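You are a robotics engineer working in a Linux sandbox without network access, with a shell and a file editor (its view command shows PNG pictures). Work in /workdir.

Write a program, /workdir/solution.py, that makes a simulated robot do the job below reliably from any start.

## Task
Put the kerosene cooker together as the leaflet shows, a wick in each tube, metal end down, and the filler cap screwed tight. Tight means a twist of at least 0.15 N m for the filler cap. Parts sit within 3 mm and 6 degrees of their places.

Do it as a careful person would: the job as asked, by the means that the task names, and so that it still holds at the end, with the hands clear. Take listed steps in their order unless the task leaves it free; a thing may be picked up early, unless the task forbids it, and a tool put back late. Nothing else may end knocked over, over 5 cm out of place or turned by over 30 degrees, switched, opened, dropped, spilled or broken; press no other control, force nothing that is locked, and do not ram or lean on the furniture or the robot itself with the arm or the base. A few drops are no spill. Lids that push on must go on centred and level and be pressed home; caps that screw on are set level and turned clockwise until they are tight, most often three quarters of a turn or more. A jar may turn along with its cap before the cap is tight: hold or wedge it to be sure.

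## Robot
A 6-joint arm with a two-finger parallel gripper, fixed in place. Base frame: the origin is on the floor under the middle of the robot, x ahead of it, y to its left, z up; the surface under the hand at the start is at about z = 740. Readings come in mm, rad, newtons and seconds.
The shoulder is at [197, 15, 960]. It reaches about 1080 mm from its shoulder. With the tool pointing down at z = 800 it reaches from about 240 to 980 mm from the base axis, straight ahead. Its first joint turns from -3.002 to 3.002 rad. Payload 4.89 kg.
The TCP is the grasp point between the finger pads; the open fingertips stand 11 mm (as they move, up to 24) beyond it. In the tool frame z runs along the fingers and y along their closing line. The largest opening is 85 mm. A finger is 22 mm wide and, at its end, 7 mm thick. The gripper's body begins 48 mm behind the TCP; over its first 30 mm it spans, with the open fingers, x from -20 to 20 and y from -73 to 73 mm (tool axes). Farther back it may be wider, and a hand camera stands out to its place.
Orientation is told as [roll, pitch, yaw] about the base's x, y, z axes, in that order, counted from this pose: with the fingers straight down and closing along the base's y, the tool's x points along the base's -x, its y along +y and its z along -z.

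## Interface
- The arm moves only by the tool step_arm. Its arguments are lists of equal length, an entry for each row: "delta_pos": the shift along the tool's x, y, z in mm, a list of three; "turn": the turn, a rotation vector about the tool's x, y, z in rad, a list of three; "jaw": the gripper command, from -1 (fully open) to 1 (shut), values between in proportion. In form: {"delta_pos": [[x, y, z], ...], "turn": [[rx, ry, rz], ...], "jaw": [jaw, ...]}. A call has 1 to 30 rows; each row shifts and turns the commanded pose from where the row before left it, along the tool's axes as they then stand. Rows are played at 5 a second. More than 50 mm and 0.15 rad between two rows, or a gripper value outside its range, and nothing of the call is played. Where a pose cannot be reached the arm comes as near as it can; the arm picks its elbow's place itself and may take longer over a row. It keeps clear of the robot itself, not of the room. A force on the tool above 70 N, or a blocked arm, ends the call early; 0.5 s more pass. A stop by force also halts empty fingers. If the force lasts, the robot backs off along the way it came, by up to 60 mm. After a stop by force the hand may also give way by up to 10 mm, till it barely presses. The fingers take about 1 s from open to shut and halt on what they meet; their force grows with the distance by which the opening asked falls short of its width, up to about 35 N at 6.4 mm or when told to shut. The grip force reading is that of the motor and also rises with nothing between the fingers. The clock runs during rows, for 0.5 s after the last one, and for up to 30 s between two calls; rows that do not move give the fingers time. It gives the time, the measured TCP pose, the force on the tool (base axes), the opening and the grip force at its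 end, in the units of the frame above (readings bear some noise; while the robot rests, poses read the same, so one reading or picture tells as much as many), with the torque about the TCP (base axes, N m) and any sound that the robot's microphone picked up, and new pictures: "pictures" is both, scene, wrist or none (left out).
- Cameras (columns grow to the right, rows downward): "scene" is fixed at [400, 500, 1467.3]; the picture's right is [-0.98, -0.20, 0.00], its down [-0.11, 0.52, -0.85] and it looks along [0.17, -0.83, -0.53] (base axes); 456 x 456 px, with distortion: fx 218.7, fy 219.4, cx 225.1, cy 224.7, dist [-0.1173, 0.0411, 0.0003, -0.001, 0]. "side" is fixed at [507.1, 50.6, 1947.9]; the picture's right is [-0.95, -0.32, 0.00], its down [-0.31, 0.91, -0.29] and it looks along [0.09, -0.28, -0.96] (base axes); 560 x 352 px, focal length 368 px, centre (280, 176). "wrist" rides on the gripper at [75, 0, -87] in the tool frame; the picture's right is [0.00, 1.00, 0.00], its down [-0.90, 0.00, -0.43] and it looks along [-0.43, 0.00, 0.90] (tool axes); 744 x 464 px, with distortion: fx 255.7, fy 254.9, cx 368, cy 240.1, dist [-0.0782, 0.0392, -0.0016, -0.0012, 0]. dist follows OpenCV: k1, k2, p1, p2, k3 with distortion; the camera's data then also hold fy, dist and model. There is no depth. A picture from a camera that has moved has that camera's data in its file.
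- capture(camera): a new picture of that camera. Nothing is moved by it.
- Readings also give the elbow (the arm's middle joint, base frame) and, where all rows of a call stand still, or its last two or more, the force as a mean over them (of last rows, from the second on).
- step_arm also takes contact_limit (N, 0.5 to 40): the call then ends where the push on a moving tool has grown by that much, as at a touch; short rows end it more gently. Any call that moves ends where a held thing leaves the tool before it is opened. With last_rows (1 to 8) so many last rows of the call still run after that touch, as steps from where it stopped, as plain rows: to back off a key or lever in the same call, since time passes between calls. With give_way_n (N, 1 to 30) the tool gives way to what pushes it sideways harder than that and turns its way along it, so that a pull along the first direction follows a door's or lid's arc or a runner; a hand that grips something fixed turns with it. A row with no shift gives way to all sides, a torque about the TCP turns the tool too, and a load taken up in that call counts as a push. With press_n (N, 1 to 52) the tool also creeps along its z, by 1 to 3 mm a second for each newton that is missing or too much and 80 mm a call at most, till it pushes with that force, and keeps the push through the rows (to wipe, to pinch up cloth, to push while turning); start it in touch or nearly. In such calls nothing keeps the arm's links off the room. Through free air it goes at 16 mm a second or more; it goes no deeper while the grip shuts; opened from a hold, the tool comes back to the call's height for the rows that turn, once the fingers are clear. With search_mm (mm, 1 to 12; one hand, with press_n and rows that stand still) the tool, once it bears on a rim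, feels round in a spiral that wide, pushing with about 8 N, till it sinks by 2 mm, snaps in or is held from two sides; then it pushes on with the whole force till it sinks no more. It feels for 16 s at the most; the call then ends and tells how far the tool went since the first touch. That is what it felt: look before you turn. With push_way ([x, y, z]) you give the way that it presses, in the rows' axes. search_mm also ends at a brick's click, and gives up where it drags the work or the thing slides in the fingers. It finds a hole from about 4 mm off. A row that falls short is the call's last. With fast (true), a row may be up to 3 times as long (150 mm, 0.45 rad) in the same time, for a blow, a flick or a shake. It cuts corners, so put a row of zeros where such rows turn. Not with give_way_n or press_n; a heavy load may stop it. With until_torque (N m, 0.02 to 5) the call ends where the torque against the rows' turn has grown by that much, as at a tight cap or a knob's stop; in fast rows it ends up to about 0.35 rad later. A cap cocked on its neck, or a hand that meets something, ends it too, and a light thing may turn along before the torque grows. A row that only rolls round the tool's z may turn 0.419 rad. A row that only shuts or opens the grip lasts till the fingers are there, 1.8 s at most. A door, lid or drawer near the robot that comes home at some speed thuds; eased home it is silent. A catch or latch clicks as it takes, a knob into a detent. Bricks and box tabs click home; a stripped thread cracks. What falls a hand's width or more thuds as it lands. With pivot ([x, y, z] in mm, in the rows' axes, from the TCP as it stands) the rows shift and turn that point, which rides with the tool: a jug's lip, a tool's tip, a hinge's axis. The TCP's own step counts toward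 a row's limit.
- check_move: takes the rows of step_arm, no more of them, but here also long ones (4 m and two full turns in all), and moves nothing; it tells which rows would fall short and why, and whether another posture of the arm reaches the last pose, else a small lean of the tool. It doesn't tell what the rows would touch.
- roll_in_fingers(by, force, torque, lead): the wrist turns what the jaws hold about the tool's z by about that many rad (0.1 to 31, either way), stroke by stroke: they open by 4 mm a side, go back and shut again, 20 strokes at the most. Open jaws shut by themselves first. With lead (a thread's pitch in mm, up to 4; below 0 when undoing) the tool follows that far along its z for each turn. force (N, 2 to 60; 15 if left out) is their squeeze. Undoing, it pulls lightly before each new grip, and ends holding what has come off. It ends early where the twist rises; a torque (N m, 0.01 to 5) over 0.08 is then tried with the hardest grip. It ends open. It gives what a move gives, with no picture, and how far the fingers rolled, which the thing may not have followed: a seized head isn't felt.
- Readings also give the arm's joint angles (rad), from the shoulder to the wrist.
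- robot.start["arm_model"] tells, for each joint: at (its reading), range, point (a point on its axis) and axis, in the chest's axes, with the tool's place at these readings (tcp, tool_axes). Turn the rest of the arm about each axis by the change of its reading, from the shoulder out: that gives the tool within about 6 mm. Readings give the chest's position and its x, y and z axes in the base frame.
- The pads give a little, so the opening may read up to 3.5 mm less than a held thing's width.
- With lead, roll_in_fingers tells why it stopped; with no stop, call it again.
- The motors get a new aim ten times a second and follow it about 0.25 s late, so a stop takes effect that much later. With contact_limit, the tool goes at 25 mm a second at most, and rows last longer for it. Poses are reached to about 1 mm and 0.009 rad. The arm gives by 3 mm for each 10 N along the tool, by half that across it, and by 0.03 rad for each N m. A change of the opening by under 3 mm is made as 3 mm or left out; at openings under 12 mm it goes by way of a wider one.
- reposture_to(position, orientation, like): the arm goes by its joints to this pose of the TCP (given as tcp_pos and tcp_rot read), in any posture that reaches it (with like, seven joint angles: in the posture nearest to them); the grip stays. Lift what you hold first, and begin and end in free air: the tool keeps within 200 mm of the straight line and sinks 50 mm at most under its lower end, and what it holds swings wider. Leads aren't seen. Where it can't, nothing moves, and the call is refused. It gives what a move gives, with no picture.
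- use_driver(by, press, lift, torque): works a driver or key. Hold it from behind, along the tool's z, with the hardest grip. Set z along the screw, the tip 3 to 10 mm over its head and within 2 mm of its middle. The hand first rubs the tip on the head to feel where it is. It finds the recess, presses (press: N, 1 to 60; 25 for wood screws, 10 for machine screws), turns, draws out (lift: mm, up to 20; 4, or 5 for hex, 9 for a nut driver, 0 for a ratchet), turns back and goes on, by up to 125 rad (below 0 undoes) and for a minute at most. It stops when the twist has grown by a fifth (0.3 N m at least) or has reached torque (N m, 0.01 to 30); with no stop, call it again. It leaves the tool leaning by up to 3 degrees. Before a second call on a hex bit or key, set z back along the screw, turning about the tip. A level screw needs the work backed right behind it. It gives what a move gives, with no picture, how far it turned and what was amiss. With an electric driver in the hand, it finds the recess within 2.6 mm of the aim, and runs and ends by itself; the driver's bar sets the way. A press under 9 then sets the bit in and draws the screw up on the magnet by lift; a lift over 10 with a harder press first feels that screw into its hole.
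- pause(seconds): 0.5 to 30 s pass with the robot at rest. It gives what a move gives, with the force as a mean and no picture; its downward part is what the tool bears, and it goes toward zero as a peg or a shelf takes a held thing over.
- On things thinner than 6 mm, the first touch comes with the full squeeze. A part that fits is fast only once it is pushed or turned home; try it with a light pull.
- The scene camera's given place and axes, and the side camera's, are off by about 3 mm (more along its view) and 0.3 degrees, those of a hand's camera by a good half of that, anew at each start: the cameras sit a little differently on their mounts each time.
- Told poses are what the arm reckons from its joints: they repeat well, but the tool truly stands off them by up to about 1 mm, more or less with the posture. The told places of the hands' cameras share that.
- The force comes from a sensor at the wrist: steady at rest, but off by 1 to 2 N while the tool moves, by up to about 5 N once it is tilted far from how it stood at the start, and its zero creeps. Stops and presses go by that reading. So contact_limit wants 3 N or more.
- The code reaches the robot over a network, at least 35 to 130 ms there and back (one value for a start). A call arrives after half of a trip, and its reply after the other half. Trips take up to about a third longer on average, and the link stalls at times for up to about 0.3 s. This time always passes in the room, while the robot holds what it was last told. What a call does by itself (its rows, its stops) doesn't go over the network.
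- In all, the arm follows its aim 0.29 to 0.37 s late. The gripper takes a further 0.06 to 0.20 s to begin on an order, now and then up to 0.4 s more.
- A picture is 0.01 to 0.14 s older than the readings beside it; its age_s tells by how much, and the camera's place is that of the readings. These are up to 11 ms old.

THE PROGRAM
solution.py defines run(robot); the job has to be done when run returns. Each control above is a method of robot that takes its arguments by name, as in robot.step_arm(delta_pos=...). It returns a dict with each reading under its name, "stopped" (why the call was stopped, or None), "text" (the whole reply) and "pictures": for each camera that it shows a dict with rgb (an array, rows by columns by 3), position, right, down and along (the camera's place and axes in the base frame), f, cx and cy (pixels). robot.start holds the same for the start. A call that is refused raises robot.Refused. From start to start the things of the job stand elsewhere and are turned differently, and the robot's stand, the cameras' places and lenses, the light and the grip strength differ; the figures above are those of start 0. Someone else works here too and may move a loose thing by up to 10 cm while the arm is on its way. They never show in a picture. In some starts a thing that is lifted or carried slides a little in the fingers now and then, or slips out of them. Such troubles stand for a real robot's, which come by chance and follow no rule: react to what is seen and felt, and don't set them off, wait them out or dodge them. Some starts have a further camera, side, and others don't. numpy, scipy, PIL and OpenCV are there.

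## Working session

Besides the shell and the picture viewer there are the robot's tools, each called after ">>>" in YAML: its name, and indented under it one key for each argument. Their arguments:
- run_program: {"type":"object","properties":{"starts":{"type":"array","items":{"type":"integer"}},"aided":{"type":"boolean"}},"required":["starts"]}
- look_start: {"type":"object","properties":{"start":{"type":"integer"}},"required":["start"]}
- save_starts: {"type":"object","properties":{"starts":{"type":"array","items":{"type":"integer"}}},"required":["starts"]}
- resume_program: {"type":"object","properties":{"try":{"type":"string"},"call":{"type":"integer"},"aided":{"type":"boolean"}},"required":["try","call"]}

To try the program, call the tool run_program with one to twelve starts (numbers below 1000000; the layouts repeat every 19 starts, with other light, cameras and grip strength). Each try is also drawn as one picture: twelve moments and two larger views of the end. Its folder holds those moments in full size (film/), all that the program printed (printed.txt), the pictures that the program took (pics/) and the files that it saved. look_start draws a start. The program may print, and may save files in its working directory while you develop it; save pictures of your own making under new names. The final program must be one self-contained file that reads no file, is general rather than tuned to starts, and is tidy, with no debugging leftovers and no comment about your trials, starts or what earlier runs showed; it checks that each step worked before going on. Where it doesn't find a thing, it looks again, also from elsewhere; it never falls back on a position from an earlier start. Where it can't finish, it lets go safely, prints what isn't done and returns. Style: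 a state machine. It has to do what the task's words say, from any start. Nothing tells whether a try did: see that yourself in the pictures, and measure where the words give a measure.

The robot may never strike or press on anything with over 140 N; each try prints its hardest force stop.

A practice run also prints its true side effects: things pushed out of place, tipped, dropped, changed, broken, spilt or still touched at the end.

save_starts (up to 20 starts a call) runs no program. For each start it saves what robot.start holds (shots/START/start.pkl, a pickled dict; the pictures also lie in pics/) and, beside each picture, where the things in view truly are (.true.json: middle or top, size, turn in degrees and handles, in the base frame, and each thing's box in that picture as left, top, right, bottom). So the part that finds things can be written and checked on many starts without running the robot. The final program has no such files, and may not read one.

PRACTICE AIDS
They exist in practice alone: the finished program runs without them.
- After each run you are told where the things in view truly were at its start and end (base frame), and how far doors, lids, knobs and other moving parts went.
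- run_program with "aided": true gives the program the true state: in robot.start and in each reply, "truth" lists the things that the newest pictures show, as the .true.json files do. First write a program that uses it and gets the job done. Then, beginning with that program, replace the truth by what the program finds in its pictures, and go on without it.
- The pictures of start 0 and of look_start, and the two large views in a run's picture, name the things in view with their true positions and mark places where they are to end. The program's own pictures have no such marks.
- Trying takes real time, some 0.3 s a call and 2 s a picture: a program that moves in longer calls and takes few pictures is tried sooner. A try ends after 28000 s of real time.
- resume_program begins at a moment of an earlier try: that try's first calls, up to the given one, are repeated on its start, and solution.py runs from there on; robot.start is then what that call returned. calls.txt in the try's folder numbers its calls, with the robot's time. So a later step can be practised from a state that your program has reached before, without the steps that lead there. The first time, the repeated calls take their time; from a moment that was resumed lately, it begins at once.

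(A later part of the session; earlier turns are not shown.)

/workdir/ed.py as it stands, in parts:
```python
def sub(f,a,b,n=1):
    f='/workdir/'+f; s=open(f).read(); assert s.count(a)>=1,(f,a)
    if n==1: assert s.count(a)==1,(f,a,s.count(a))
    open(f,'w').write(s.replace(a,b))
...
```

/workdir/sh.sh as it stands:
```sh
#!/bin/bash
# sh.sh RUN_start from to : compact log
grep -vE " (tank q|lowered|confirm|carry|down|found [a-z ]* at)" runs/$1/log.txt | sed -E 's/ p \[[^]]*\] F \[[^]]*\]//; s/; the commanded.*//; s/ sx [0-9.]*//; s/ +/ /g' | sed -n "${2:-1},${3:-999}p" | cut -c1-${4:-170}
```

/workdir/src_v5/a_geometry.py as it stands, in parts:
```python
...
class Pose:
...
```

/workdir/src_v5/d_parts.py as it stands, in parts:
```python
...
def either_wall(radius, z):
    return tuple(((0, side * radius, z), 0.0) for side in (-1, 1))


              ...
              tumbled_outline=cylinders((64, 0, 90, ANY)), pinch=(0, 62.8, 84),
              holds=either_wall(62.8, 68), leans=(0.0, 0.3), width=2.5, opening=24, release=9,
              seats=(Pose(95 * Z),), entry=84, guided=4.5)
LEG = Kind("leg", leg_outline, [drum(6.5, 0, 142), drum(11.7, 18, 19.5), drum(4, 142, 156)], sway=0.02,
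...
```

```bash
cd /workdir && for d in runs/013_* runs/014_* runs/015_*; do echo "== $d $(sed -n '/choose heat/,/check/p' $d/log.txt | grep -E ' shut' | head -1 | sed -E 's/.*p \[([^]]*)\].*g /\1 g /')"; sed -n '/choose heat/,/check/p' $d/log.txt | grep -E "lowered|searched" | head -3 | sed -E 's/ F \[[^]]*\]//; s/text.*//' | cut -c1-120; done
```

```text
== runs/013_start1 
== runs/013_start10  382.8 -552.6  839.7 g 20.7
 304  697.5 lowered p [ 797.3 -334.5  934.9] w 3.9 g 20.3 off [ 0.1 -0.8  0.7]
== runs/013_start12 
== runs/013_start13  466.4 -493.   839.6 g 35.6
 343  766.7 lowered p [ 835.7 -237.9  934.6] w 3.7 g 34.7 off [-0.3 -0.2  0.9]
== runs/013_start16  460.6 -519.3  837.2 g 39.2
 335  722.2 lowered p [ 865.  -240.   938.9] w 3.6 g 39.6 off [-0.3 -0.1  5.5]
 336  723.6 lowered p [ 865.  -239.9  938.9] w 3.6 g 39.2 off [-0.3  0.   5.5]
 344  740.6 lowered p [ 864.6 -239.4  939. ] w 3.6 g 38.7 off [0.1 0.6 3.6]
== runs/013_start3 
== runs/013_start5  263.3 -422.6  836.7 g 39.6
 306  666.6 lowered p [ 672.1 -250.3  932.8] w 3.6 g 39.3 off [-0.6  0.8  2.6]
== runs/013_start7  354.3 -488.9  832.9 g 16.2
 286  628.6 lowered p [ 826.5 -129.4  932.9] w 3.6 g 16.3 off [-1.  -1.1  6.2]
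 287  630.1 lowered p [ 826.6 -129.4  932.9] w 3.6 g 16.8 off [-0.9 -1.1  6.2]
 295  646.4 lowered p [ 827.3 -128.6  932.9] w 3.6 g 16.9 off [-0.4  0.   6.1]
== runs/014_start19  382.6 -555.5  837.2 g 34.3
 248  679.2 lowered p [ 768.2 -321.2  939.5] w 4.0 g 34.5 off [ 0.  -1.1  1.2]
== runs/014_start21  400.4 -540.4  838.3 g 36.3
 261  648.2 lowered p [ 809.1 -280.   933.7] w 3.6 g 36.3 off [-0.  -0.1  1.1]
== runs/014_start23  478.5 -452.4  837.3 g 37.6
 256  648.3 lowered p [ 805.2 -216.3  932.8] w 4.1 g 37.3 off [-1.3 -0.4  1.2]
== runs/014_start25 
== runs/014_start27  462.5 -430.7  837.7 g 24.9
 260  708.2 lowered p [ 860.6 -166.9  933.1] w 3.5 g 25.2 off [-0.2 -0.1  1. ]
== runs/014_start28 
== runs/014_start30  271.4 -465.8  837.3 g 22.1
 261  712.2 lowered p [ 707.9 -231.1  933.8] w 3.6 g 22.5 off [0.8 0.2 1.9]
== runs/014_start33 
== runs/014_start34 
== runs/014_start35  462.1 -521.8  836.7 g 21.8
 252  667.5 lowered p [ 862.3 -241.9  933.3] w 4.1 g 21.8 off [ 0.  -1.6  2.1]
== runs/014_start36  353.5 -524.3  837.4 g 21.3
 253  649.5 lowered p [ 654.8 -208.   932.4] w 3.6 g 21.5 off [ 0.5 -0.4  0.8]
== runs/014_start37  315.5 -499.9  837.2 g 21.4
 348  869.9 lowered p [ 793.7 -210.3  932.9] w 3.7 g 21.6 off [-0.8 -0.8  1.3]
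== runs/015_start42  478.8 -449.6  832.7 g 19.7
 269  601.4 lowered p [ 804.7 -216.8  933.3] w 3.6 g 20.5 off [ 0.3 -0.8  5.8]
 270  602.9 lowered p [ 804.7 -216.8  933.2] w 3.6 g 19.8 off [ 0.3 -0.8  5.7]
 278  618.7 lowered p [ 805.2 -216.7  933.2] w 3.6 g 19.4 off [-0.4 -0.9  6.3]
== runs/015_start44  422.4 -369.7  831.5 g 24.2
 246  548.0 lowered p [ 803.5 -153.3  932.8] w 3.6 g 24.0 off [ 0.9 -0.8  6.8]
 247  549.3 lowered p [ 803.5 -153.3  932.8] w 3.6 g 24.8 off [ 0.9 -0.8  6.8]
 255  564.3 lowered p [ 803.2 -152.5  932.8] w 3.6 g 23.9 off [ 0.1 -1.2  7.4]
== runs/015_start46  465.1 -427.7  833.7 g 23.5
 252  577.5 lowered p [ 861.8 -165.3  928.9] w 3.5 g 23.2 off [-0.4 -0.   1. ]
== runs/015_start47  183.3 -522.1  832.4 g 18.4
 291  662.9 lowered p [ 627.2 -329.1  933.1] w 3.7 g 18.4 off [0.2 0.4 6.8]
 292  664.3 lowered p [ 627.2 -329.1  933.1] w 3.7 g 18.1 off [0.2 0.4 6.8]
 301  681.7 lowered p [ 626.2 -329.4  929.9] w 3.7 g 18.4 off [-0.5 -0.5  3.4]
== runs/015_start51  467.2 -492.1  832.4 g 38.4
 258  580.2 lowered p [ 835.5 -239.2  933.1] w 3.7 g 38.2 off [ 0.2 -1.4  6.8]
 259  581.6 lowered p [ 835.5 -239.1  933.1] w 3.7 g 38.1 off [ 0.1 -1.3  6.8]
 269  599.7 lowered p [ 834.  -237.7  933.1] w 3.7 g 38.7 off [-1.2 -0.2  6.3]
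== runs/015_start52  292.1 -475.8  832.8 g 40.6
 285  628.5 lowered p [ 660.4 -253.5  933.3] w 3.6 g 39.6 off [0.2 1.  6.3]
 286  629.9 lowered p [ 660.4 -253.5  933.3] w 3.6 g 40.7 off [0.2 1.  6.3]
 294  645.3 lowered p [ 659.9 -254.1  933.1] w 3.6 g 40.0 off [0.6 0.6 6.7]
== runs/015_start53 
== runs/015_start54  460.5 -521.5  831.5 g 30.6
 289  637.2 lowered p [ 863.  -240.4  933.9] w 3.5 g 30.5 off [-0.2 -0.2  0.4]sed: can't read runs/014_start34/log.txt: No such file or directory
sed: can't read runs/014_start34/log.txt: No such file or directory
```

```bash
cd /workdir && python3 - <<'E'
from ed import *
sub('src/d_parts.py', """holds=either_wall(62.8, 68), leans=(0.0, 0.3), width=2.5, opening=24, release=9,
              seats=(Pose(95 * Z),), entry=84, guided=4.5)""", """holds=either_wall(62.8, 70), leans=(0.0, 0.3), width=2.5, opening=24, release=9,
              seats=(Pose(95 * Z),), entry=84, guided=6)""")
E
./build.sh dev.py dev_drop.py
```

```text
(no output)
```

>>> run_program:
  starts: [110,112,115,118]
  aided: true

```text
start 110: the program ran to its end; ended at 2811 s after 951 calls; force stops 0; side effects: none; picture: runs/022_start110/film.png
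truly, at the start (base frame, mm): stove tank middle [728.0, -233.0, 791.0], turned -135.0 degrees; stove wick middle [784.0, 99.0, 777.0], turned -140.0 degrees; stove wick middle [758.0, 77.0, 777.0], turned -140.0 degrees; stove wick middle [732.0, 55.0, 777.0], turned -140.0 degrees; stove wick middle [707.0, 33.0, 777.0], turned -140.0 degrees; stove wick middle [681.0, 11.0, 777.0], turned -140.0 degrees; stove wick middle [655.0, -11.0, 777.0], turned -140.0 degrees; inner burner sleeve middle [528.0, -326.0, 782.0], turned 130.0 degrees; outer burner sleeve middle [402.0, -280.0, 780.0], turned -106.0 degrees; heat shield middle [450.0, -530.0, 785.0], turned -106.0 degrees; stove leg middle [890.0, 220.0, 828.0], turned -136.0 degrees; stove leg middle [858.0, 189.0, 828.0], turned -136.0 degrees; stove leg middle [826.0, 157.0, 828.0], turned -136.0 degrees; top ring middle [940.0, -21.0, 749.0], turned -115.0 degrees; pot grate middle [693.0, -606.0, 754.0], turned -85.0 degrees; fuel strainer middle [526.0, -143.0, 754.0], turned -37.0 degrees
truly, at the end (base frame, mm): stove tank middle [728.0, -233.0, 791.0], turned -135.0 degrees; stove wick middle [784.0, 99.0, 777.0], turned -140.0 degrees; stove wick middle [758.0, 77.0, 777.0], turned -140.0 degrees; stove wick middle [732.0, 55.0, 777.0], turned -140.0 degrees; stove wick middle [707.0, 33.0, 777.0], turned -140.0 degrees; stove wick middle [681.0, 11.0, 777.0], turned -140.0 degrees; stove wick middle [540.0, -159.0, 745.0], turned -58.0 degrees; inner burner sleeve middle [728.0, -233.0, 877.0], turned -24.0 degrees; outer burner sleeve middle [728.0, -233.0, 875.0], turned -69.0 degrees; heat shield middle [450.0, -530.0, 785.0], turned -106.0 degrees; stove leg middle [890.0, 220.0, 828.0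], turned -136.0 degrees; stove leg middle [858.0, 189.0, 828.0], turned -136.0 degrees; stove leg middle [799.0, -304.0, 875.0], turned 120.0 degrees; top ring middle [940.0, -21.0, 749.0], turned -115.0 degrees; pot grate middle [693.0, -606.0, 754.0], turned -85.0 degrees; fuel strainer middle [565.0, -176.0, 751.0], turned 176.0 degrees
The cooker is put together and its filler cap is tight.

start 112: the program ran to its end; ended at 1840 s after 678 calls; force stops 0; side effects: none; picture: runs/022_start112/film.png
truly, at the start (base frame, mm): stove tank middle [622.0, -260.0, 791.0], turned -132.0 degrees; stove wick middle [700.0, 56.0, 777.0], turned -134.0 degrees; stove wick middle [677.0, 32.0, 777.0], turned -134.0 degrees; stove wick middle [653.0, 8.0, 777.0], turned -134.0 degrees; stove wick middle [629.0, -17.0, 777.0], turned -134.0 degrees; stove wick middle [605.0, -41.0, 777.0], turned -134.0 degrees; stove wick middle [582.0, -65.0, 777.0], turned -134.0 degrees; inner burner sleeve middle [511.0, -440.0, 782.0], turned -142.0 degrees; outer burner sleeve middle [377.0, -401.0, 780.0], turned 4.0 degrees; heat shield middle [294.0, -546.0, 785.0], turned -128.0 degrees; stove leg middle [784.0, 177.0, 828.0], turned -133.0 degrees; stove leg middle [753.0, 144.0, 828.0], turned -133.0 degrees; stove leg middle [723.0, 112.0, 828.0], turned -133.0 degrees; top ring middle [850.0, -59.0, 749.0], turned -124.0 degrees; pot grate middle [556.0, -637.0, 754.0], turned 152.0 degrees; fuel strainer middle [515.0, -55.0, 754.0], turned 52.0 degrees
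truly, at the end (base frame, mm): stove tank middle [622.0, -260.0, 791.0], turned -132.0 degrees; stove wick middle [700.0, 56.0, 777.0], turned -134.0 degrees; stove wick middle [677.0, 32.0, 777.0], turned -134.0 degrees; stove wick middle [653.0, 8.0, 777.0], turned -134.0 degrees; stove wick middle [629.0, -17.0, 777.0], turned -134.0 degrees; stove wick middle [605.0, -41.0, 777.0], turned -134.0 degrees; stove wick middle [657.0, -268.0, 826.0], turned 142.0 degrees; inner burner sleeve middle [622.0, -260.0, 877.0], turned 161.0 degrees; outer burner sleeve middle [622.0, -261.0, 875.0], turned 109.0 degrees; heat shield middle [294.0, -546.0, 785.0], turned -128.0 degrees; stove leg middle [784.0, 177.0, 828.0], turned -133.0 degrees; stove leg middle [753.0, 144.0, 828.0], turned -133.0 degrees; stove leg middle [695.0, -328.0, 875.0], turned 112.0 degrees; top ring middle [850.0, -59.0, 749.0], turned -124.0 degrees; pot grate middle [556.0, -637.0, 754.0], turned 152.0 degrees; filler cap middle [549.0, -194.0, 843.0], turned 146.0 degrees
The cooker is put together and its filler cap is tight.

start 115: the program ran to its end; ended at 1653 s after 584 calls; force stops 0; side effects: none; picture: runs/022_start115/film.png
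truly, at the start (base frame, mm): stove tank middle [683.0, -399.0, 791.0], turned 136.0 degrees; stove wick middle [631.0, -106.0, 777.0], turned -135.0 degrees; stove wick middle [607.0, -130.0, 777.0], turned -135.0 degrees; stove wick middle [583.0, -154.0, 777.0], turned -135.0 degrees; stove wick middle [559.0, -178.0, 777.0], turned -135.0 degrees; stove wick middle [535.0, -202.0, 777.0], turned -135.0 degrees; stove wick middle [511.0, -226.0, 777.0], turned -135.0 degrees; inner burner sleeve middle [465.0, -500.0, 782.0], turned -110.0 degrees; outer burner sleeve middle [397.0, -411.0, 780.0], turned -134.0 degrees; heat shield middle [312.0, -556.0, 785.0], turned 68.0 degrees; stove leg middle [836.0, 74.0, 828.0], turned -139.0 degrees; stove leg middle [803.0, 44.0, 828.0], turned -139.0 degrees; stove leg middle [769.0, 15.0, 828.0], turned -139.0 degrees; top ring middle [934.0, -99.0, 749.0], turned 36.0 degrees; pot grate middle [441.0, -735.0, 754.0], turned -70.0 degrees; fuel strainer middle [284.0, -423.0, 754.0], turned 46.0 degrees
truly, at the end (base frame, mm): stove tank middle [683.0, -399.0, 791.0], turned 136.0 degrees; stove wick middle [631.0, -106.0, 777.0], turned -135.0 degrees; stove wick middle [709.0, -425.0, 826.0], turned 76.0 degrees; inner burner sleeve middle [682.0, -398.0, 878.0], turned -64.0 degrees; outer burner sleeve middle [682.0, -399.0, 875.0], turned 30.0 degrees; heat shield middle [312.0, -556.0, 785.0], turned 68.0 degrees; stove leg middle [836.0, 74.0, 828.0], turned -139.0 degrees; stove leg middle [803.0, 44.0, 828.0], turned -139.0 degrees; stove leg middle [779.0, -423.0, 875.0], turned 156.0 degrees; top ring middle [934.0, -99.0, 749.0], turned 36.0 degrees; pot grate middle [441.0, -735.0, 754.0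], turned -70.0 degrees; fuel strainer middle [751.0, -328.0, 828.0], turned 139.0 degrees; filler cap middle [751.0, -329.0, 843.0], turned -23.0 degrees; leaflet middle [1056.0, -435.0, 873.0], turned -149.0 degrees
The cooker is put together and its filler cap is tight.

start 118: the program ran to its end; ended at 1432 s after 523 calls; force stops 0; side effects: ks inner on the floor; picture: runs/022_start118/film.png
truly, at the start (base frame, mm): stove tank middle [782.0, -273.0, 791.0], turned -152.0 degrees; stove wick middle [865.0, 114.0, 777.0], turned -128.0 degrees; stove wick middle [844.0, 88.0, 777.0], turned -128.0 degrees; stove wick middle [823.0, 61.0, 777.0], turned -128.0 degrees; stove wick middle [802.0, 34.0, 777.0], turned -128.0 degrees; stove wick middle [780.0, 8.0, 777.0], turned -128.0 degrees; stove wick middle [759.0, -19.0, 777.0], turned -128.0 degrees; inner burner sleeve middle [553.0, -206.0, 782.0], turned -46.0 degrees; outer burner sleeve middle [485.0, -305.0, 780.0], turned -126.0 degrees; heat shield middle [425.0, -482.0, 785.0], turned 81.0 degrees; stove leg middle [1014.0, 179.0, 828.0], turned -150.0 degrees; stove leg middle [975.0, 156.0, 828.0], turned -150.0 degrees; stove leg middle [936.0, 133.0, 828.0], turned -150.0 degrees; top ring middle [1062.0, -36.0, 749.0], turned -129.0 degrees; pot grate middle [595.0, -622.0, 754.0], turned -152.0 degrees; fuel strainer middle [599.0, -136.0, 754.0], turned 26.0 degrees
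truly, at the end (base frame, mm): stove tank middle [782.0, -273.0, 791.0], turned -152.0 degrees; stove wick middle [865.0, 114.0, 777.0], turned -128.0 degrees; stove wick middle [844.0, 88.0, 777.0], turned -128.0 degrees; stove wick middle [823.0, 61.0, 777.0], turned -128.0 degrees; stove wick middle [802.0, 34.0, 777.0], turned -128.0 degrees; stove wick middle [781.0, 8.0, 777.0], turned -128.0 degrees; stove wick middle [813.0, -293.0, 826.0], turned -14.0 degrees; inner burner sleeve middle [256.0, 1242.0, 28.0], turned 92.0 degrees; outer burner sleeve middle [783.0, -273.0, 875.0], turned 58.0 degrees; heat shield middle [425.0, -482.0, 785.0], turned 81.0 degrees; stove leg middle [1014.0, 179.0, 828.0], turned -150.0 degrees; stove leg middle [975.0, 156.0, 828.0], turned -150.0 degrees; stove leg middle [829.0, -362.0, 875.0], turned 2.0 degrees; top ring middle [1062.0, -36.0, 749.0], turned -129.0 degrees; pot grate middle [595.0, -622.0, 754.0], turned -152.0 degrees; fuel strainer middle [684.0, -175.0, 751.0], turned 105.0 degrees
The cooker is put together and its filler cap is tight.
```

```bash
cd /workdir; ./sh.sh 022_start110 1 400 175 | grep -vE "in hand| table| shut| set down| check|choose [a-z ]* cost.*roll" | head -130
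```

```text
 27 50.4 calibrate q 0.87 n 2614 d [0.1 1.6 0. ] r [-0. 0.1 0.1] | true-fit [-1.5 -0. -0.5] tilt 0 (0.1) z [740.0, 843.0]
 30 80.0 locate q 0.00 n 51 d [0. 7. 0.] r [0. 0. 0.] | true-fit [-43.7 -49.5 0.5] tilt 0 (0.0) z [740.0, 769.0]
 30 80.0 !! the strainer was not where it was seen w 42.1 g 0.0
 36 92.5 found leads likeness [0.5 0.2 0.2 0.1 0. ] tilts [ 0. 84.8 84.8 180. 0. ]
 45 129.4 inspect 0:0.81(0.0) 0:0.81(0.0) 85:0.14(0.0) 85:0.16(0.0) 180:0.17(0.0) q 0.81 n 153 d [-0.2 -0. -0. ] r [-0. 0. -0.] | true-fit [-1.2 -0.6 0.5] tilt 0 (0.0) z [740.
 48 143.5 locate q 0.58 n 51 d [ 0.2 0.1 -0. ] r [-0. -0. -0.] | true-fit [-1.4 -0.7 0.5] tilt 0 (0.0) z [740.0, 769.0]
 ! sound 58 thud
dropped strainer at [ 509.9 -175. 740. ] lean 0.75
 59 167.9 !! the strainer slipped out w 85.0 g 0.0
 66 184.1 found leads likeness [0.2 0.1 0.1 0. ] tilts [ 84.8 84.8 180. 0. ]
 75 219.5 inspect 85:0.20(0.0) 0:0.13(0.0) 85:0.21(0.0) 85:0.23(0.0) 180:0.27(0.0) q 0.27 n 94 d [-31.4 -9.8 18.5] r [121.7 22. 111.1] | true-fit [-73.7 -86.3 -3.5] tilt 85 (1
 85 257.0 inspect 85:0.17(0.0) 0:0.15(0.0) 85:0.46(0.0) 85:0.19(0.0) 180:0.18(0.0) q 0.46 n 216 d [-31.6 15.2 -0. ] r [-0. 0. 79.9] | true-fit [-1.5 -0.7 -0.8] tilt 85 (84.8) 
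 85 257.0 !! the strainer has fallen over w 42.5 g 0.0
GAVE UP the strainer has fallen over
 88 271.1 locate q 0.54 n 66 d [0.7 0.5 0. ] r [0. 0. 0.]
 ! sound 96 thud
dropped filler cap at [ 584.9 -100. 740. ] lean 0.87
 97 294.3 !! the filler cap slipped out w 85.3 g 0.0
 105 311.7 found leads likeness [0.4 0.2] tilts [90. 90.]
 114 347.0 inspect 90:0.71(1.0) 0:0.11(-1.0) 90:0.71(1.0) 90:0.71(-1.0) 180:0.17(1.0) q 0.71 n 185 d [-0.4 0.1 0. ] r [-0. 0. -1.3]
 114 347.0 !! the filler cap has fallen over w 51.8 g 0.1
 114 347.0 choose turn cost 921.29 lean 0.0 tilts [90. 90.] rest [ 590.7 -105.8 757.2]
 117 363.2 locate q 0.66 n 69 d [ 0.3 -0.2 -0. ] r [ 0. -0. 2.2]
 137 422.1 inspect 90:0.66(1.0) 0:0.11(-1.0) 90:0.66(-1.0) 90:0.66(1.0) 180:0.17(1.0) q 0.66 n 207 d [ 0.6 0.7 -0. ] r [0. 0. 0.9]
 137 422.1 !! the filler cap has fallen over w 52.6 g 0.1
 137 422.1 choose turn cost 32.95 lean 0.62 tilts [90. 0.] rest [ 609.9 -425. 740. ]
 140 436.0 locate q 0.72 n 68 d [ 1.1 -1.2 -0. ] r [ 0. 0. -0.4]
 164 502.9 inspect 0:0.49(1.0) 0:0.49(1.0) 90:0.12(1.0) 90:0.12(-1.0) 180:0.49(-1.0) q 0.49 n 200 d [ 0.4 -0.6 -0. ] r [ 0. 0. -0.]
 167 515.5 locate q 0.42 n 66 d [ 0.1 -0.1 -0. ] r [ 0. 0. -0.]
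 185 548.7 locate q 0.47 n 44 d [ 0.7 -0.3 0. ] r [-0.2 -0.3 -0. ] | true-fit [-1.4 0. 0. ] tilt 0 (0.4) z [746.0, 808.0]
dropped wick at [ 509.9 -175. 740. ] lean 0.52
 194 572.1 !! the wick slipped out w 85.3 g 0.1
 201 588.6 found leads likeness [0.2 0.1 0.1 0. 0. ] tilts [ 90. 0.2 0.2 180. 180. ]
 210 627.9 inspect 90:0.33(1.0) 1:0.16(0.7) 90:0.32(1.0) 90:0.33(-0.1) 180:0.15(-0.5) q 0.33 n 205 d [-0.6 0.5 -0. ] r [ 0. -0. -1.8] | true-fit [-0.5 0.2 0. ] tilt 90 (90.0) 
 220 660.5 inspect 0:0.13(-0.7) 0:0.24(-0.2) 90:0.13(0.0) 90:0.11(-0.3) 180:0.13(0.5) q 0.24 n 73 d [ 3.1 -23. -0. ] r [ 0.1 -0.4 0. ] | true-fit [180.2 131.8 -26. ] tilt 90 (
 229 691.3 inspect 0:0.01(-0.1) 0:0.19(-0.0) 90:0.14(-0.9) 90:0.08(0.9) 180:0.08(0.1) q 0.19 n 108 d [ 3.2 11.7 -0. ] r [ 0.2 -0.2 0. ] | true-fit [124.8 164.8 -26. ] tilt 90 
 238 723.1 inspect 180:0.05(-0.2) 0:0.11(0.1) 90:0.10(0.0) 90:0.09(0.3) 180:0.08(-0.0) q 0.11 n 123 d [ 19.3 3.9 -62. ] r [ 0. 179.9 -0.4] | true-fit [-48.8 111.7 6. ] tilt 0 
 254 750.0 found leads likeness [0.2 0.1 0.1 0.1 0. 0. ] tilts [ 90. 0.1 90. 0.4 180. 180. ]
 263 795.1 inspect 90:0.35(1.0) 1:0.10(0.3) 90:0.37(1.0) 90:0.35(-0.2) 180:0.12(-0.5) q 0.35 n 208 d [-0.5 1. 0. ] r [-0. 0. -3.3] | true-fit [-0.6 0.2 0. ] tilt 90 (90.0) z [
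 263 795.1 !! the wick has fallen over w 24.5 g 0.1
 263 795.1 choose turn cost 1027.31 lean -0.0 tilts [90. 90.] rest [ 609.9 -394. 745. ]
 266 807.5 locate q 0.44 n 83 d [-0.1 0. -0. ] r [ 0. -0. 0.7] | true-fit [-0.3 -0.1 0. ] tilt 90 (90.0) z [739.0, 751.0]
 273 816.8 !! the fingers missed the wick w 24.5 g 0.0
 279 831.0 found leads likeness [0.2 0.1 0.1 0. ] tilts [ 90. 0.2 0.2 180. ]
 288 870.4 inspect 90:0.40(1.0) 1:0.16(0.2) 90:0.41(1.0) 90:0.35(0.5) 180:0.08(-0.5) q 0.40 n 211 d [ 0.3 0.6 -0. ] r [ 0. -0. -0.5] | true-fit [-0.7 -0.1 0. ] tilt 90 (90.0) 
 288 870.4 !! the wick has fallen over w 24.5 g 0.1
 288 870.4 choose turn cost 1027.41 lean -0.0 tilts [90. 90.] rest [ 609.9 -394. 745. ]
 291 882.9 locate q 0.54 n 83 d [-0.2 -0.8 -0. ] r [ 0. -0. -0.1] | true-fit [-0.5 0.7 0. ] tilt 90 (90.0) z [739.0, 751.0]
 300 894.4 !! the fingers missed the wick w 24.5 g 0.0
 306 908.6 found leads likeness [0.1 0.1 0.1 0.1 0. ] tilts [ 90. 0.1 0.3 180. 180. ]
 315 948.2 inspect 90:0.26(1.0) 0:0.17(0.0) 90:0.28(1.0) 90:0.21(-0.3) 180:0.09(-0.2) q 0.28 n 211 d [-0.2 -0.2 -0. ] r [ 0. -0. -2.2] | true-fit [-1.1 0.9 0. ] tilt 90 (90.0)
 325 980.9 inspect 0:0.19(-0.0) 0:0.20(-0.1) 90:0.05(0.6) 90:0.11(0.0) 180:0.12(0.1) q 0.19 n 121 d [-0.3 -0.1 -0. ] r [ 0.1 0.3 -0. ] | true-fit [120.2 173.5 -26. ] tilt 90 (
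 334 1012.0 inspect 1:0.07(-0.1) 0:0.11(-0.3) 90:0.03(0.5) 90:0.02(0.0) 180:0.06(-0.3) q 0.07 n 78 d [-0. 8.2 -0. ] r [-0.5 -0.1 0. ] | true-fit [137.2 171.3 -26. ] tilt 90 (0
 343 1043.2 inspect 180:0.01(1.0) 0:0.14(-0.3) 90:0.05(0.6) 90:0.08(-0.5) 180:0.09(0.2) q 0.14 n 129 d [ 8.9 24.1 -62. ] r [ -0. 179.8 -0.6] | true-fit [173.3 80.8 -26. ] tilt
 359 1069.2 found leads likeness [0.2 0.2 0.1 0.1 0.1 0. ] tilts [ 90. 0.3 0. 90. 180. 180. ]
 368 1115.0 inspect 90:0.32(1.0) 0:0.10(-0.2) 90:0.34(1.0) 90:0.30(-0.0) 180:0.12(-0.6) q 0.34 n 221 d [-0.7 1.1 0. ] r [-0. 0. -3.3] | true-fit [-0.7 -0. 0. ] tilt 90 (90.0) 
 377 1148.0 inspect 0:0.02(-0.0) 0:0.11(-0.1) 90:0.00(0.1) 90:0.04(-0.0) 180:0.01(0.1) q 0.11 n 133 d [ -3. -26.5 0. ] r [ 0.4 -0.2 -0. ] | true-fit [128.1 -66.4 -26. ] tilt 9
 387 1183.2 inspect 0:0.18(0.2) 0:0.19(0.1) 90:0.09(0.0) 90:0.09(-0.0) 180:0.12(0.2) q 0.18 n 170 d [-4.8 4.8 -0. ] r [-0.4 0.2 0. ] | true-fit [321.7 171.5 -26. ] tilt 90 (0.
 396 1219.9 inspect 90:0.15(1.0) 0:0.21(-0.2) 90:0.16(0.6) 90:0.12(-0.1) 180:0.09(-0.0) q 0.15 n 164 d [ 2.6 -1.9 0. ] r [ 0. -0. 0.3] | true-fit [-131.6 402.8 0. ] tilt 90 (9
 418 1260.1 found leads likeness [0.1 0.1 0.1 0. 0. ] tilts [ 90. 0.1 90. 0.2 180. ]
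 427 1312.3 inspect 90:0.38(1.0) 0:0.10(-0.3) 90:0.39(1.0) 90:0.25(-1.0) 180:0.10(-0.5) q 0.38 n 224 d [ 0.1 0. -0. ] r [ 0. -0. 0.] | true-fit [-0.7 0.1 0. ] tilt 90 (90.0) z
 427 1312.3 !! the wick has fallen over w 24.5 g 0.0
 427 1312.3 choose turn cost 1027.49 lean 0.0 tilts [90. 90.] rest [ 609.9 -394. 745. ]
 430 1324.7 locate q 0.37 n 83 d [-0. -0.3 -0. ] r [ 0. -0. 1.1] | true-fit [-0.4 -0.2 0. ] tilt 90 (90.0) z [739.0, 751.0]
 438 1335.2 !! the fingers missed the wick w 24.5 g 0.2
 444 1349.5 found leads likeness [0.1 0.1 0.1] tilts [ 90. 0.2 180. ]
 453 1389.0 inspect 90:0.34(1.0) 1:0.18(0.3) 90:0.33(1.0) 90:0.32(0.4) 180:0.10(-0.9) q 0.34 n 213 d [-0.1 0.1 -0. ] r [ 0. -0. -0.4] | true-fit [-0.5 0. 0. ] tilt 90 (90.0) z
 463 1421.5 inspect 1:0.15(-0.4) 1:0.19(0.0) 90:0.15(-1.0) 90:0.03(1.0) 180:0.13(0.1) q 0.19 n 126 d [14.8 16.1 0. ] r [-0.3 -0.5 0. ] | true-fit [119.6 162.5 -26. ] tilt 90 (
 472 1452.6 inspect 180:0.07(0.4) 0:0.11(-0.4) 90:0.03(-0.0) 90:0.02(0.8) 180:0.05(-0.1) q 0.07 n 176 d [-3.3 5.1 0. ] r [-0. -0. -0.] | true-fit [186.4 101.2 -26. ] tilt 90 (
 488 1478.5 found leads likeness [0.2 0.2 0.1 0.1 0. ] tilts [ 0.4 90. 90. 0.6 180. ]
 497 1518.2 inspect 1:0.01(-0.0) 0:0.10(-0.4) 90:0.02(0.0) 90:0.01(-0.0) 180:0.04(0.4) q 0.10 n 118 d [ 3.9 -25.7 -0. ] r [-0.5 0.3 -0. ] | true-fit [120.7 -69.3 -26. ] tilt 9
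 506 1558.0 inspect 90:0.37(1.0) 1:0.13(0.0) 90:0.39(1.0) 90:0.36(0.4) 180:0.09(-0.6) q 0.39 n 210 d [-0.5 0.6 -0. ] r [ 0. -0. -2.7] | true-fit [-0.7 0.2 0. ] tilt 90 (90.0) 
 506 1558.0 !! the wick has fallen over w 24.5 g 0.1
 506 1558.0 choose turn cost 1027.32 lean -0.0 tilts [90. 90.] rest [ 609.9 -394. 745. ]
 509 1570.6 locate q 0.41 n 83 d [-0. -0.4 -0. ] r [ 0. -0. -0.3] | true-fit [-0.7 0.8 0. ] tilt 90 (90.0) z [739.0, 751.0]
 516 1579.9 !! the fingers missed the wick w 24.5 g 0.1
 522 1594.1 found leads likeness [0.1 0.1 0.1 0.1 0. 0. ] tilts [ 90. 0.1 90. 0.3 180. 180. ]
 531 1633.3 inspect 90:0.39(0.1) 1:0.17(-0.2) 90:0.37(0.9) 90:0.38(0.1) 180:0.06(-0.6) q 0.37 n 203 d [-60.4 -35.6 -0. ] r [ 0. -0. -177.3] | true-fit [-0.5 0. 0. ] tilt 90 (9
 531 1633.3 !! the wick has fallen over w 24.5 g 0.1
 531 1633.3 choose turn cost 1027.36 lean 0.0 tilts [90. 90.] rest [ 609.9 -394. 745. ]
 534 1645.8 locate q 0.39 n 83 d [ 0.2 -0.3 -0. ] r [ 0. -0. -0.7] | true-fit [-0.8 0.6 0. ] tilt 90 (90.0) z [739.0, 751.0]
 543 1657.3 !! the fingers missed the wick w 24.5 g 0.0
 549 1671.5 found leads likeness [0.1 0.1 0. 0. ] tilts [ 90. 0.2 180. 0.1]
 558 1710.9 inspect 90:0.33(1.0) 0:0.11(-0.5) 90:0.32(1.0) 90:0.31(0.2) 180:0.12(-0.1) q 0.33 n 214 d [ 0.3 -0. -0. ] r [ 0. -0. 0.1] | true-fit [-0.7 0.2 0. ] tilt 90 (90.0) 
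 568 1743.2 inspect 0:0.04(-0.0) 0:0.10(-0.1) 90:0.12(-0.1) 90:0.10(0.0) 180:0.07(-0.3) q 0.12 n 141 d [-40.2 -8. 5. ] r [-16.1 88.9 16.1] | true-fit [146.2 176.5 0. ] tilt 90
 584 1768.8 found leads likeness [0.2 0.1 0.1 0. ] tilts [ 90. 0.3 0.6 180. ]
 593 1813.1 inspect 90:0.36(1.0) 0:0.14(0.8) 90:0.36(1.0) 90:0.31(0.2) 180:0.09(-1.0) q 0.36 n 215 d [-0.2 1. -0. ] r [ 0. -0. -1.5] | true-fit [-0.6 -0.2 0. ] tilt 90 (90.0) 
 593 1813.1 !! the wick has fallen over w 24.5 g 0.1
 593 1813.1 choose turn cost 1027.38 lean -0.0 tilts [90. 90.] rest [ 609.9 -394. 745. ]
 596 1825.3 locate q 0.38 n 83 d [ 0.3 -0.7 -0. ] r [ 0. -0. -0.3] | true-fit [-1. 0.7 0. ] tilt 90 (90.0) z [739.0, 751.0]
 604 1835.7 !! the fingers missed the wick w 24.5 g 0.0
 610 1849.9 found leads likeness [0.1 0.1 0.1 0.1 0. ] tilts [ 90. 0.1 0.2 90. 180. ]
 619 1889.1 inspect 90:0.34(0.9) 1:0.17(0.2) 90:0.35(0.9) 90:0.19(-0.9) 180:0.11(-0.2) q 0.34 n 213 d [-0.3 0.6 -0. ] r [ 0. -0. -1.8] | true-fit [-0.4 0.1 0. ] tilt 90 (90.0)
 629 1921.3 inspect 0:0.16(-0.1) 1:0.12(0.2) 90:0.04(0.0) 90:0.01(1.0) 180:0.13(0.3) q 0.16 n 129 d [-4.1 3.7 -0. ] r [0.2 0.2 0. ] | true-fit [114.2 159.2 -26. ] tilt 90 (0.1
 638 1952.1 inspect 0:0.02(0.1) 0:0.19(-0.2) 90:0.07(-1.0) 90:0.06(1.0) 180:0.12(0.1) q 0.19 n 121 d [ 5.3 13.1 -0. ] r [ 0.2 -0.1 0. ] | true-fit [122.1 163.7 -26. ] tilt 90 
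 647 1990.9 inspect 90:0.16(-0.1) 2:0.18(0.9) 90:0.31(1.0) 90:0.21(-1.0) 180:0.02(0.4) q 0.31 n 231 d [12. 12.9 -0. ] r [ 0. -0. -6.] | true-fit [-1. 0.6 0. ] tilt 90 (90.0) z
 663 2017.9 found leads likeness [0.2 0.2 0.1 0.1 0. ] tilts [ 0.2 90. 0.3 90. 180. ]
 672 2057.0 inspect 0:0.01(-0.0) 0:0.12(-0.5) 90:0.03(0.4) 90:0.00(-0.0) 180:0.05(0.5) q 0.12 n 117 d [ 4.4 -26.8 -0. ] r [ 0.3 -0. -0. ] | true-fit [121.4 -66.2 -26. ] tilt 9
 681 2096.9 inspect 90:0.36(1.0) 1:0.10(0.6) 90:0.30(1.0) 90:0.31(-1.0) 180:0.11(-0.6) q 0.36 n 215 d [-0.9 1. -0. ] r [ 0. -0. -3.1] | true-fit [-0.6 -0.3 0. ] tilt 90 (90.0)
 681 2096.9 !! the wick has fallen over w 24.5 g 0.1
 681 2096.9 choose turn cost 1027.52 lean 0.0 tilts [90. 90.] rest [ 609.9 -394. 745. ]
 684 2109.2 locate q 0.41 n 83 d [ 0.1 -0.7 -0. ] r [ 0. -0. 0.3] | true-fit [-0.6 0.3 0. ] tilt 90 (90.0) z [739.0, 751.0]
 692 2119.6 !! the fingers missed the wick w 24.5 g 0.1
 698 2133.8 found leads likeness [0.2 0.1 0.1 0. 0. ] tilts [ 90. 0.2 0.2 180. 180. ]
 707 2173.3 inspect 90:0.35(1.0) 0:0.16(0.5) 90:0.35(1.0) 90:0.32(0.3) 180:0.08(-0.8) q 0.35 n 212 d [ 0.4 0.3 -0. ] r [ 0. -0. 1.] | true-fit [-0.6 0. 0. ] tilt 90 (90.0) z [
 707 2173.3 !! the wick has fallen over w 24.5 g 0.0
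 707 2173.3 choose turn cost 1027.44 lean 0.0 tilts [90. 90.] rest [ 609.9 -394. 745. ]
 710 2185.8 locate q 0.47 n 83 d [ 0.1 -0.8 -0. ] r [ 0. -0. 0.7] | true-fit [-0.5 0.6 0. ] tilt 90 (90.0) z [739.0, 751.0]
 717 2195.2 !! the fingers missed the wick w 24.5 g 0.0
GAVE UP the fingers missed the wick
 720 2204.6 locate q 0.97 n 70 d [ 0.3 -0. -0. ] r [ 0. 0. -0.] | true-fit [-1.6 -0.6 1.9] tilt 0 (0.0) z [740.0, 824.0]
dropped inner sleeve at [ 609.9 -425. 740. ] lean 0.73
 728 2228.0 !! the inner sleeve slipped out w 85.0 g 0.0
 735 2243.5 found leads likeness [0.2 0.1 0. 0. ] tilts [90. 90. 0. 0.]
 744 2275.9 inspect 90:0.51(-0.7) 0:0.14(-0.9) 90:0.51(-0.7) 90:0.51(0.7) 180:0.15(1.0) q 0.51 n 455 d [-80.1 -4.1 -0. ] r [ -0. -0. 179.7] | true-fit [ 0. 0. -0.] tilt 90 (90
 744 2275.9 !! the inner sleeve has fallen over w 76.0 g 0.1
 744 2275.9 choose turn cost 159.14 lean 0.62 tilts [90. 0.] rest [ 534.9 -375. 740. ]
 748 2293.0 locate q 0.58 n 147 d [-0. 0.2 -0. ] r [ 0. -0. 0.] | true-fit [ 0.1 -0.2 -0. ] tilt 90 (90.0) z [740.0, 796.0]
 771 2352.2 inspect 0:0.87(-0.1) 0:0.87(-0.1) 90:0.07(0.9) 90:0.07(-0.9) 180:0.45(0.1) q 0.87 n 210 d [-0.7 -0.7 -0. ] r [-0. -0. -0.] | true-fit [-1.2 -0.3 1.9] tilt 0 (0.0) 
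 774 2363.2 locate q 0.90 n 70 d [-0. 0.1 -0. ] r [ 0. 0. -0.] | true-fit [-1.2 -0.4 1.9] tilt 0 (0.0) z [740.0, 824.0]
 796 2401.4 locate q 0.65 n 282 d [-0.4 0. 0. ] r [-0. 0. 0.] | true-fit [-1.2 -0.3 -0. ] tilt 0 (0.0) z [740.0, 820.0]
dropped outer sleeve at [ 409.9 -250. 740. ] lean 0.61
 805 2426.5 !! the outer sleeve slipped out w 60.1 g 0.0
 812 2442.0 found leads likeness [0.3 0. ] tilts [ 0. 90.]
 821 2475.1 inspect 0:0.49(0.0) 0:0.49(0.0) 90:0.14(0.0) 90:0.14(0.0) q 0.49 n 892 d [-0.2 0.4 0. ] r [-0. -0. 0.] | true-fit [-1.2 -0.3 -0. ] tilt 0 (0.0) z [740.0, 820.0]
 824 2487.9 locate q 0.40 n 281 d [ 0. -0.1 0. ] r [-0. 0. 0.] | true-fit [-1.2 -0.2 -0. ] tilt 0 (0.0) z [740.0, 820.0]
 847 2527.9 locate q 0.81 n 132 d [0.1 0.5 0. ] r [ 0. -0. 0.] | true-fit [-1. -1. 0.] tilt 0 (0.0) z [750.0, 906.0]
dropped leg at [ 484.9 -325. 740. ] lean 0.82
 856 2557.9 !! the leg slipped out w 85.3 g 0.1
 863 2571.1 found leads likeness [0.3 0.1 0.1 0. ] tilts [92.2 92.2 1.1 0.1]
```

```bash
cd /workdir && grep -E " (down|table|shut) " runs/022_start110/log.txt | sed -n '8,24p' | cut -c1-150; for s in 112 115 118; do echo == $s; ./sh.sh 022_start$s 1 400 400 | grep -E "dropped|GAVE|!!|choose turn|! call|inspect" | grep -v "slipped out" | sed -E 's/inspect .* q ([0-9.]+) n.*true-fit/inspect q \1 tf/; s/ z \[.*//; s/ w [0-9.]+ g.*//; s/inspect .* q ([0-9.]+) n.*/inspect q \1/' | cut -c1-110; done
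```

```text
 145  443.6 down p [576.  -88.9 768.6] F [-0.7  1.  -0.3] w 52.6 g 0.0 err [ 0.5  0.6 -0. ]
 146  445.3 shut p [575.9 -89.  768.6] F [-1.   1.1  0. ] w 34.9 g 41.9
 153  465.2 set down p [ 608.8 -436.6  763. ] F [-0.1 -0.5  1.9] w 34.9 g 42.2 by [ -0.1   0.2 -25.9]
 169  519.0 down p [ 610.7 -425.8  768.1] F [-0.2  0.3  0.2] w 52.9 g 0.0 err [ 0.3 -0.   0.1]
 170  520.7 shut p [ 610.7 -425.7  769. ] F [-0.3  0.2  0.2] w 34.9 g 41.3
 188  553.2 down p [657.  -11.1 820.9] F [-0.4  0.4  0. ] w 23.8 g 0.0 err [ 0.8 -0.2 -0.3]
 189  554.9 shut p [657.  -11.1 820.8] F [-0.4  0.4  0. ] w 10.1 g 41.5
 269  812.3 down p [ 541.2 -159.4  782.5] F [-0.8  0.9  0.9] w 24.1 g 0.0 err [ 0.9 -0.5 16.8]
 270  813.5 table p [ 541.1 -159.4  782.5] F [-0.4  0.9  0.2] w 24.5 g 0.1
 271  814.6 shut p [ 540.9 -159.6  783.2] F [-0.5  0.6 -0.4] w 24.5 g 0.1
 296  889.8 down p [ 540.2 -160.5  782. ] F [-0.4  0.8  0.2] w 24.5 g 0.1 err [-0.3 -0.8 16.3]
 297  891.1 table p [ 540.2 -160.5  782. ] F [-0.5  0.7  0. ] w 24.5 g 0.1
 298  892.2 shut p [ 540.5 -160.6  783.2] F [-0.3  0.4 -0.2] w 24.5 g 0.2
 434 1330.6 down p [ 540.6 -159.8  781.8] F [-0.5  1.   0.1] w 24.1 g 0.1 err [ 0.2 -1.  16.1]
 435 1331.9 table p [ 540.6 -159.9  781.8] F [-0.4  0.9  0.1] w 24.1 g 0.2
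 436 1333.0 shut p [ 540.8 -159.8  783. ] F [-0.5  1.2 -0.7] w 24.5 g 0.1
 512 1575.4 down p [ 540.9 -159.9  781.7] F [-0.5  0.8  0.6] w 24.5 g 0.0 err [ 0.2 -0.1 16. ]
== 112
dropped strainer at [ 610. -474.8 740. ] lean 0.69
 54 151.1 inspect q 0.43 tf [-1.6 -0.4 -0.8] tilt 85 (84.8)
 54 151.1 !! the strainer has fallen over
 54 151.1 choose turn cost 989.89 lean 0.0 tilts [84.8 84.8] rest [ 720.2 -464.6 750.5]
 78 224.9 inspect q 0.46 tf [-1.8 -0.1 -0.8] tilt 84 (84.8)
 78 224.9 !! the strainer has fallen over
 78 224.9 choose turn cost 48.71 lean -0.95 tilts [84.8 0. ] rest [ 410. -624.8 740. ]
 105 304.3 inspect q 0.81 tf [-1.5 -0.1 0.5] tilt 0 (0.0)
dropped filler cap at [ 435. -524.8 740. ] lean 0.78
 149 423.1 inspect q 0.56 tf [-1.4 -0.2 -0.2] tilt 0 (0.0)
 ! call 159 step_arm stopped in row 8: the held thing left the tool
 175 497.8 inspect q 0.76 tf [-1. -0.2 -0.3] tilt 180 (180.0)
 175 497.8 !! the filler cap has fallen over
 175 497.8 choose turn cost 1319.18 lean -0.0 tilts [180. 180.] rest [ 710. -474.8 756.5]
 198 571.7 inspect q 0.79 tf [-1.3 -0.1 -0.3] tilt 180 (180.0)
 198 571.7 !! the filler cap has fallen over
 198 571.7 choose turn cost 77.01 lean -0.95 tilts [180. 90.] rest [ 715.8 -469. 757.2]
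 223 648.4 inspect q 0.60 tf [-1.9 -0.9 -0.2] tilt 86 (90.0)
 223 648.4 !! the filler cap has fallen over
 223 648.4 choose turn cost 57.81 lean -0.95 tilts [90. 0.] rest [ 710. -474.8 740. ]
 250 727.9 inspect q 0.59 tf [-1.6 -0.6 -0.2] tilt 0 (0.0)
dropped wick at [ 710. -474.8 740. ] lean 0.74
 304 862.0 inspect q 0.51 tf [-1.5 -1. 0. ] tilt 90 (90.0)
 304 862.0 !! the wick has fallen over
 304 862.0 choose turn cost 90.46 lean 0.62 tilts [90. 0.] rest [ 410. -624.8 740. ]
 316 888.9 !! the hand met something
 ! call 317 step_arm stopped in row 10: the held thing left the tool
 354 985.5 inspect q 0.34 tf [-1.6 -0.5 -0. ] tilt 90 (90.0)
 363 1016.7 inspect q 0.19 tf [ 55.3 -37.9 0. ] tilt 90 (90.0)
 372 1054.3 inspect q 0.20 tf [ 43.5 554.7 32. ] tilt 0 (90.0)
 397 1125.5 inspect q 0.43 tf [-1.7 -0.6 0. ] tilt 90 (90.0)
 397 1125.5 !! the wick has fallen over
 397 1125.5 choose turn cost 1068.77 lean 0.0 tilts [90. 90.] rest [ 731.9 -452.9 745. ]
 426 1207.4 inspect q 0.49 tf [-1.3 -0.4 -0. ] tilt 90 (90.0)
 426 1207.4 !! the wick has fallen over
 426 1207.4 choose turn cost 50.6 lean -0.95 tilts [90. 0.] rest [ 435. -299.8 740. ]
 454 1285.3 inspect q 0.63 tf [-1. 0.2 0. ] tilt 0 (0.1)
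dropped inner sleeve at [ 510. -449.8 740. ] lean 0.59
 503 1400.5 inspect q 0.88 tf [-1.1 -0.5 1.9] tilt 0 (0.0)
dropped outer sleeve at [ 710. -474.8 740. ] lean 0.83
 554 1524.6 inspect q 0.53 tf [-1. -0.6 0. ] tilt 0 (0.0)
dropped leg at [ 385. -349.8 740. ] lean 0.65
 603 1658.6 inspect q 0.66 tf [-3.1 -1.1 0.6] tilt 92 (92.2)
 603 1658.6 !! the leg has fallen over
 603 1658.6 choose turn cost 1015.1 lean -0.0 tilts [92.2 92.2] rest [ 404.9 -394.7 752.5]
 630 1737.9 inspect q 0.64 tf [-2.1 -0.1 -0.4] tilt 92 (92.2)
 630 1737.9 !! the leg has fallen over
 630 1737.9 choose turn cost 36.27 lean -0.79 tilts [92.2 0. ] rest [ 560. -449.8 740. ]
 658 1803.7 inspect q 0.93 tf [-1.6 -0. 0. ] tilt 0 (0.1)
== 115
dropped strainer at [ 585.2 -600. 740. ] lean 0.63
 55 156.8 inspect q 0.37 tf [-0.9 0.2 -0.8] tilt 85 (84.8)
 55 156.8 !! the strainer has fallen over
 55 156.8 choose turn cost 956.08 lean 0.0 tilts [84.8 84.8] rest [725. -89.8 750.5]
 81 235.3 inspect q 0.52 tf [-0.8 -0.7 -0.8] tilt 85 (84.8)
 81 235.3 !! the strainer has fallen over
 81 235.3 choose turn cost 50.09 lean -0.79 tilts [84.8 0. ] rest [ 585.2 -600. 740. ]
 105 315.8 inspect q 0.73 tf [-0.6 -1. 0.5] tilt 0 (0.0)
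dropped filler cap at [ 585.2 -600. 740. ] lean 0.64
 151 447.0 inspect q 0.73
 151 447.0 !! the filler cap has fallen over
 151 447.0 choose turn cost 144.11 lean -0.95 tilts [180. 90.] rest [729.4 -94.2 757.2]
 176 529.4 inspect q 0.57 tf [-1.4 -1.2 -0.2] tilt 88 (90.0)
 176 529.4 !! the filler cap has fallen over
 176 529.4 choose turn cost 191.42 lean 0.62 tilts [90. 0.] rest [ 585.2 -600. 740. ]
 202 614.3 inspect q 0.63
dropped wick at [ 760.2 -200. 740. ] lean 0.83
 253 748.7 inspect q 0.52 tf [-0.8 -0.5 0. ] tilt 90 (90.0)
 253 748.7 !! the wick has fallen over
 253 748.7 choose turn cost 1026.4 lean -0.0 tilts [90. 90.] rest [713.3 -78.1 745. ]
 281 831.6 inspect q 0.45 tf [-0.5 -0.7 -0. ] tilt 90 (90.0)
 281 831.6 !! the wick has fallen over
 281 831.6 choose turn cost 73.89 lean -0.79 tilts [90. 0.] rest [ 760.2 -200. 740. ]
 308 910.2 inspect q 0.61 tf [-1.1 -0.9 0. ] tilt 0 (0.2)
dropped inner sleeve at [ 735.2 -100. 740. ] lean 0.88
 358 1040.5 inspect q 0.49 tf [-0.3 1.3 -0. ] tilt 90 (90.0)
 358 1040.5 !! the inner sleeve has fallen over
 358 1040.5 choose turn cost 910.72 lean -0.0 tilts [90. 90.] rest [706.9 -71.7 768. ]
 382 1111.4 inspect q 0.56 tf [ 0.3 -1.9 -0. ] tilt 90 (90.0)
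 382 1111.4 !! the inner sleeve has fallen over
 382 1111.4 choose turn cost 0.66 lean -0.79 tilts [90. 0.] rest [ 585.2 -600. 740. ]
 405 1181.5 inspect q 0.97 tf [-1.1 -0.4 1.9] tilt 0 (0.0)
dropped outer sleeve at [ 510.2 -550. 740. ] lean 0.74
 456 1311.3 inspect q 0.52 tf [-0.3 -0.4 -0. ] tilt 0 (0.0)
dropped leg at [ 410.2 -350. 740. ] lean 0.52
 506 1453.6 inspect q 0.59 tf [-0.5 -0.3 0.6] tilt 92 (92.2)
 506 1453.6 !! the leg has fallen over
 506 1453.6 choose turn cost 1010.84 lean 0.0 tilts [92.2 92.2] rest [ 355.1 -294.9 752.5]
 534 1541.3 inspect q 0.65 tf [-1.2 -0.4 -0.4] tilt 92 (92.2)
 534 1541.3 !! the leg has fallen over
 534 1541.3 choose turn cost 36.41 lean -0.79 tilts [92.2 0. ] rest [ 585.2 -600. 740. ]
 561 1610.1 inspect q 0.89 tf [-1. -0.6 0. ] tilt 0 (0.1)
== 118
dropped strainer at [ 684.9 -100.1 740. ] lean 0.76
 55 151.3 inspect q 0.75 tf [-2. 0.4 -0.5] tilt 180 (180.0)
 55 151.3 !! the strainer has fallen over
 55 151.3 choose turn cost 547.14 lean 0.62 tilts [180. 84.8] rest [ 634.9 -160.7 750.5]
 82 235.3 inspect q 0.42 tf [-1.4 0.7 -0.8] tilt 85 (84.8)
 82 235.3 !! the strainer has fallen over
GAVE UP the strainer has fallen over
dropped filler cap at [ 609.9 -425.1 740. ] lean 0.75
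 110 325.6 inspect q 0.45 tf [-1.9 0.9 -0.2] tilt 0 (0.0)
dropped wick at [ 609.9 -325.1 740. ] lean 0.68
 163 456.6 inspect q 0.42 tf [-1.6 1.2 0. ] tilt 90 (90.0)
 163 456.6 !! the wick has fallen over
 163 456.6 choose turn cost 1325.86 lean -0.0 tilts [90. 90.] rest [ 609.9 -394.1 745. ]
 191 536.8 inspect q 0.48 tf [-1.4 0.2 -0. ] tilt 90 (90.0)
 191 536.8 !! the wick has fallen over
 191 536.8 choose turn cost 41.31 lean -0.79 tilts [90. 0.] rest [ 684.9 -100.1 740. ]
 217 614.6 inspect q 0.53 tf [-2.4 0.5 0. ] tilt 0 (0.4)
dropped inner sleeve at [ 584.9 -200.1 740. ] lean 0.67
 267 736.5 inspect q 0.05 tf [-170.2 1341.4 -752.1] tilt 90 (0.0)
 292 803.0 inspect q 0.04 tf [-132.4 1152.8 -752.1] tilt 90 (0.0)
 320 869.6 inspect q 0.00 tf [ 33.1 1003.6 -752.1] tilt 90 (0.0)
 329 899.8 inspect q 0.23 tf [-794.8 1585.8 -740. ] tilt 90 (90.0)
 338 930.7 inspect q 0.13 tf [-737.8 956.2 -740. ] tilt 90 (90.0)
 348 961.5 inspect q 0.12 tf [-778.7 1550.5 -752.1] tilt 90 (180.0)
GAVE UP the inner sleeve could not be found
dropped outer sleeve at [ 509.9 -275.1 740. ] lean 0.76
 376 1047.0 inspect q 0.60 tf [-1.8 0.5 0. ] tilt 0 (0.0)
 ! call 387 step_arm stopped in row 5: the held thing left the tool
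 397 1099.1 inspect q 0.66 tf [-2.1 0.8 -0. ] tilt 0 (0.0)
dropped leg at [ 609.9 -425.1 740. ] lean 0.79
 445 1238.0 inspect q 0.61 tf [-2.5 0.5 0.6] tilt 92 (92.2)
 445 1238.0 !! the leg has fallen over
 445 1238.0 choose turn cost 1019.15 lean -0.0 tilts [92.2 92.2] rest [ 615. -405.2 752.5]
 474 1325.5 inspect q 0.68 tf [-0.6 -0.5 -0.4] tilt 92 (92.2)
 474 1325.5 !! the leg has fallen over
 474 1325.5 choose turn cost 35.09 lean 0.62 tilts [92.2 0. ] rest [ 509.9 -275.1 740. ]
 502 1392.2 inspect q 0.93 tf [-1.9 1.1 0. ] tilt 0 (0.1)
```

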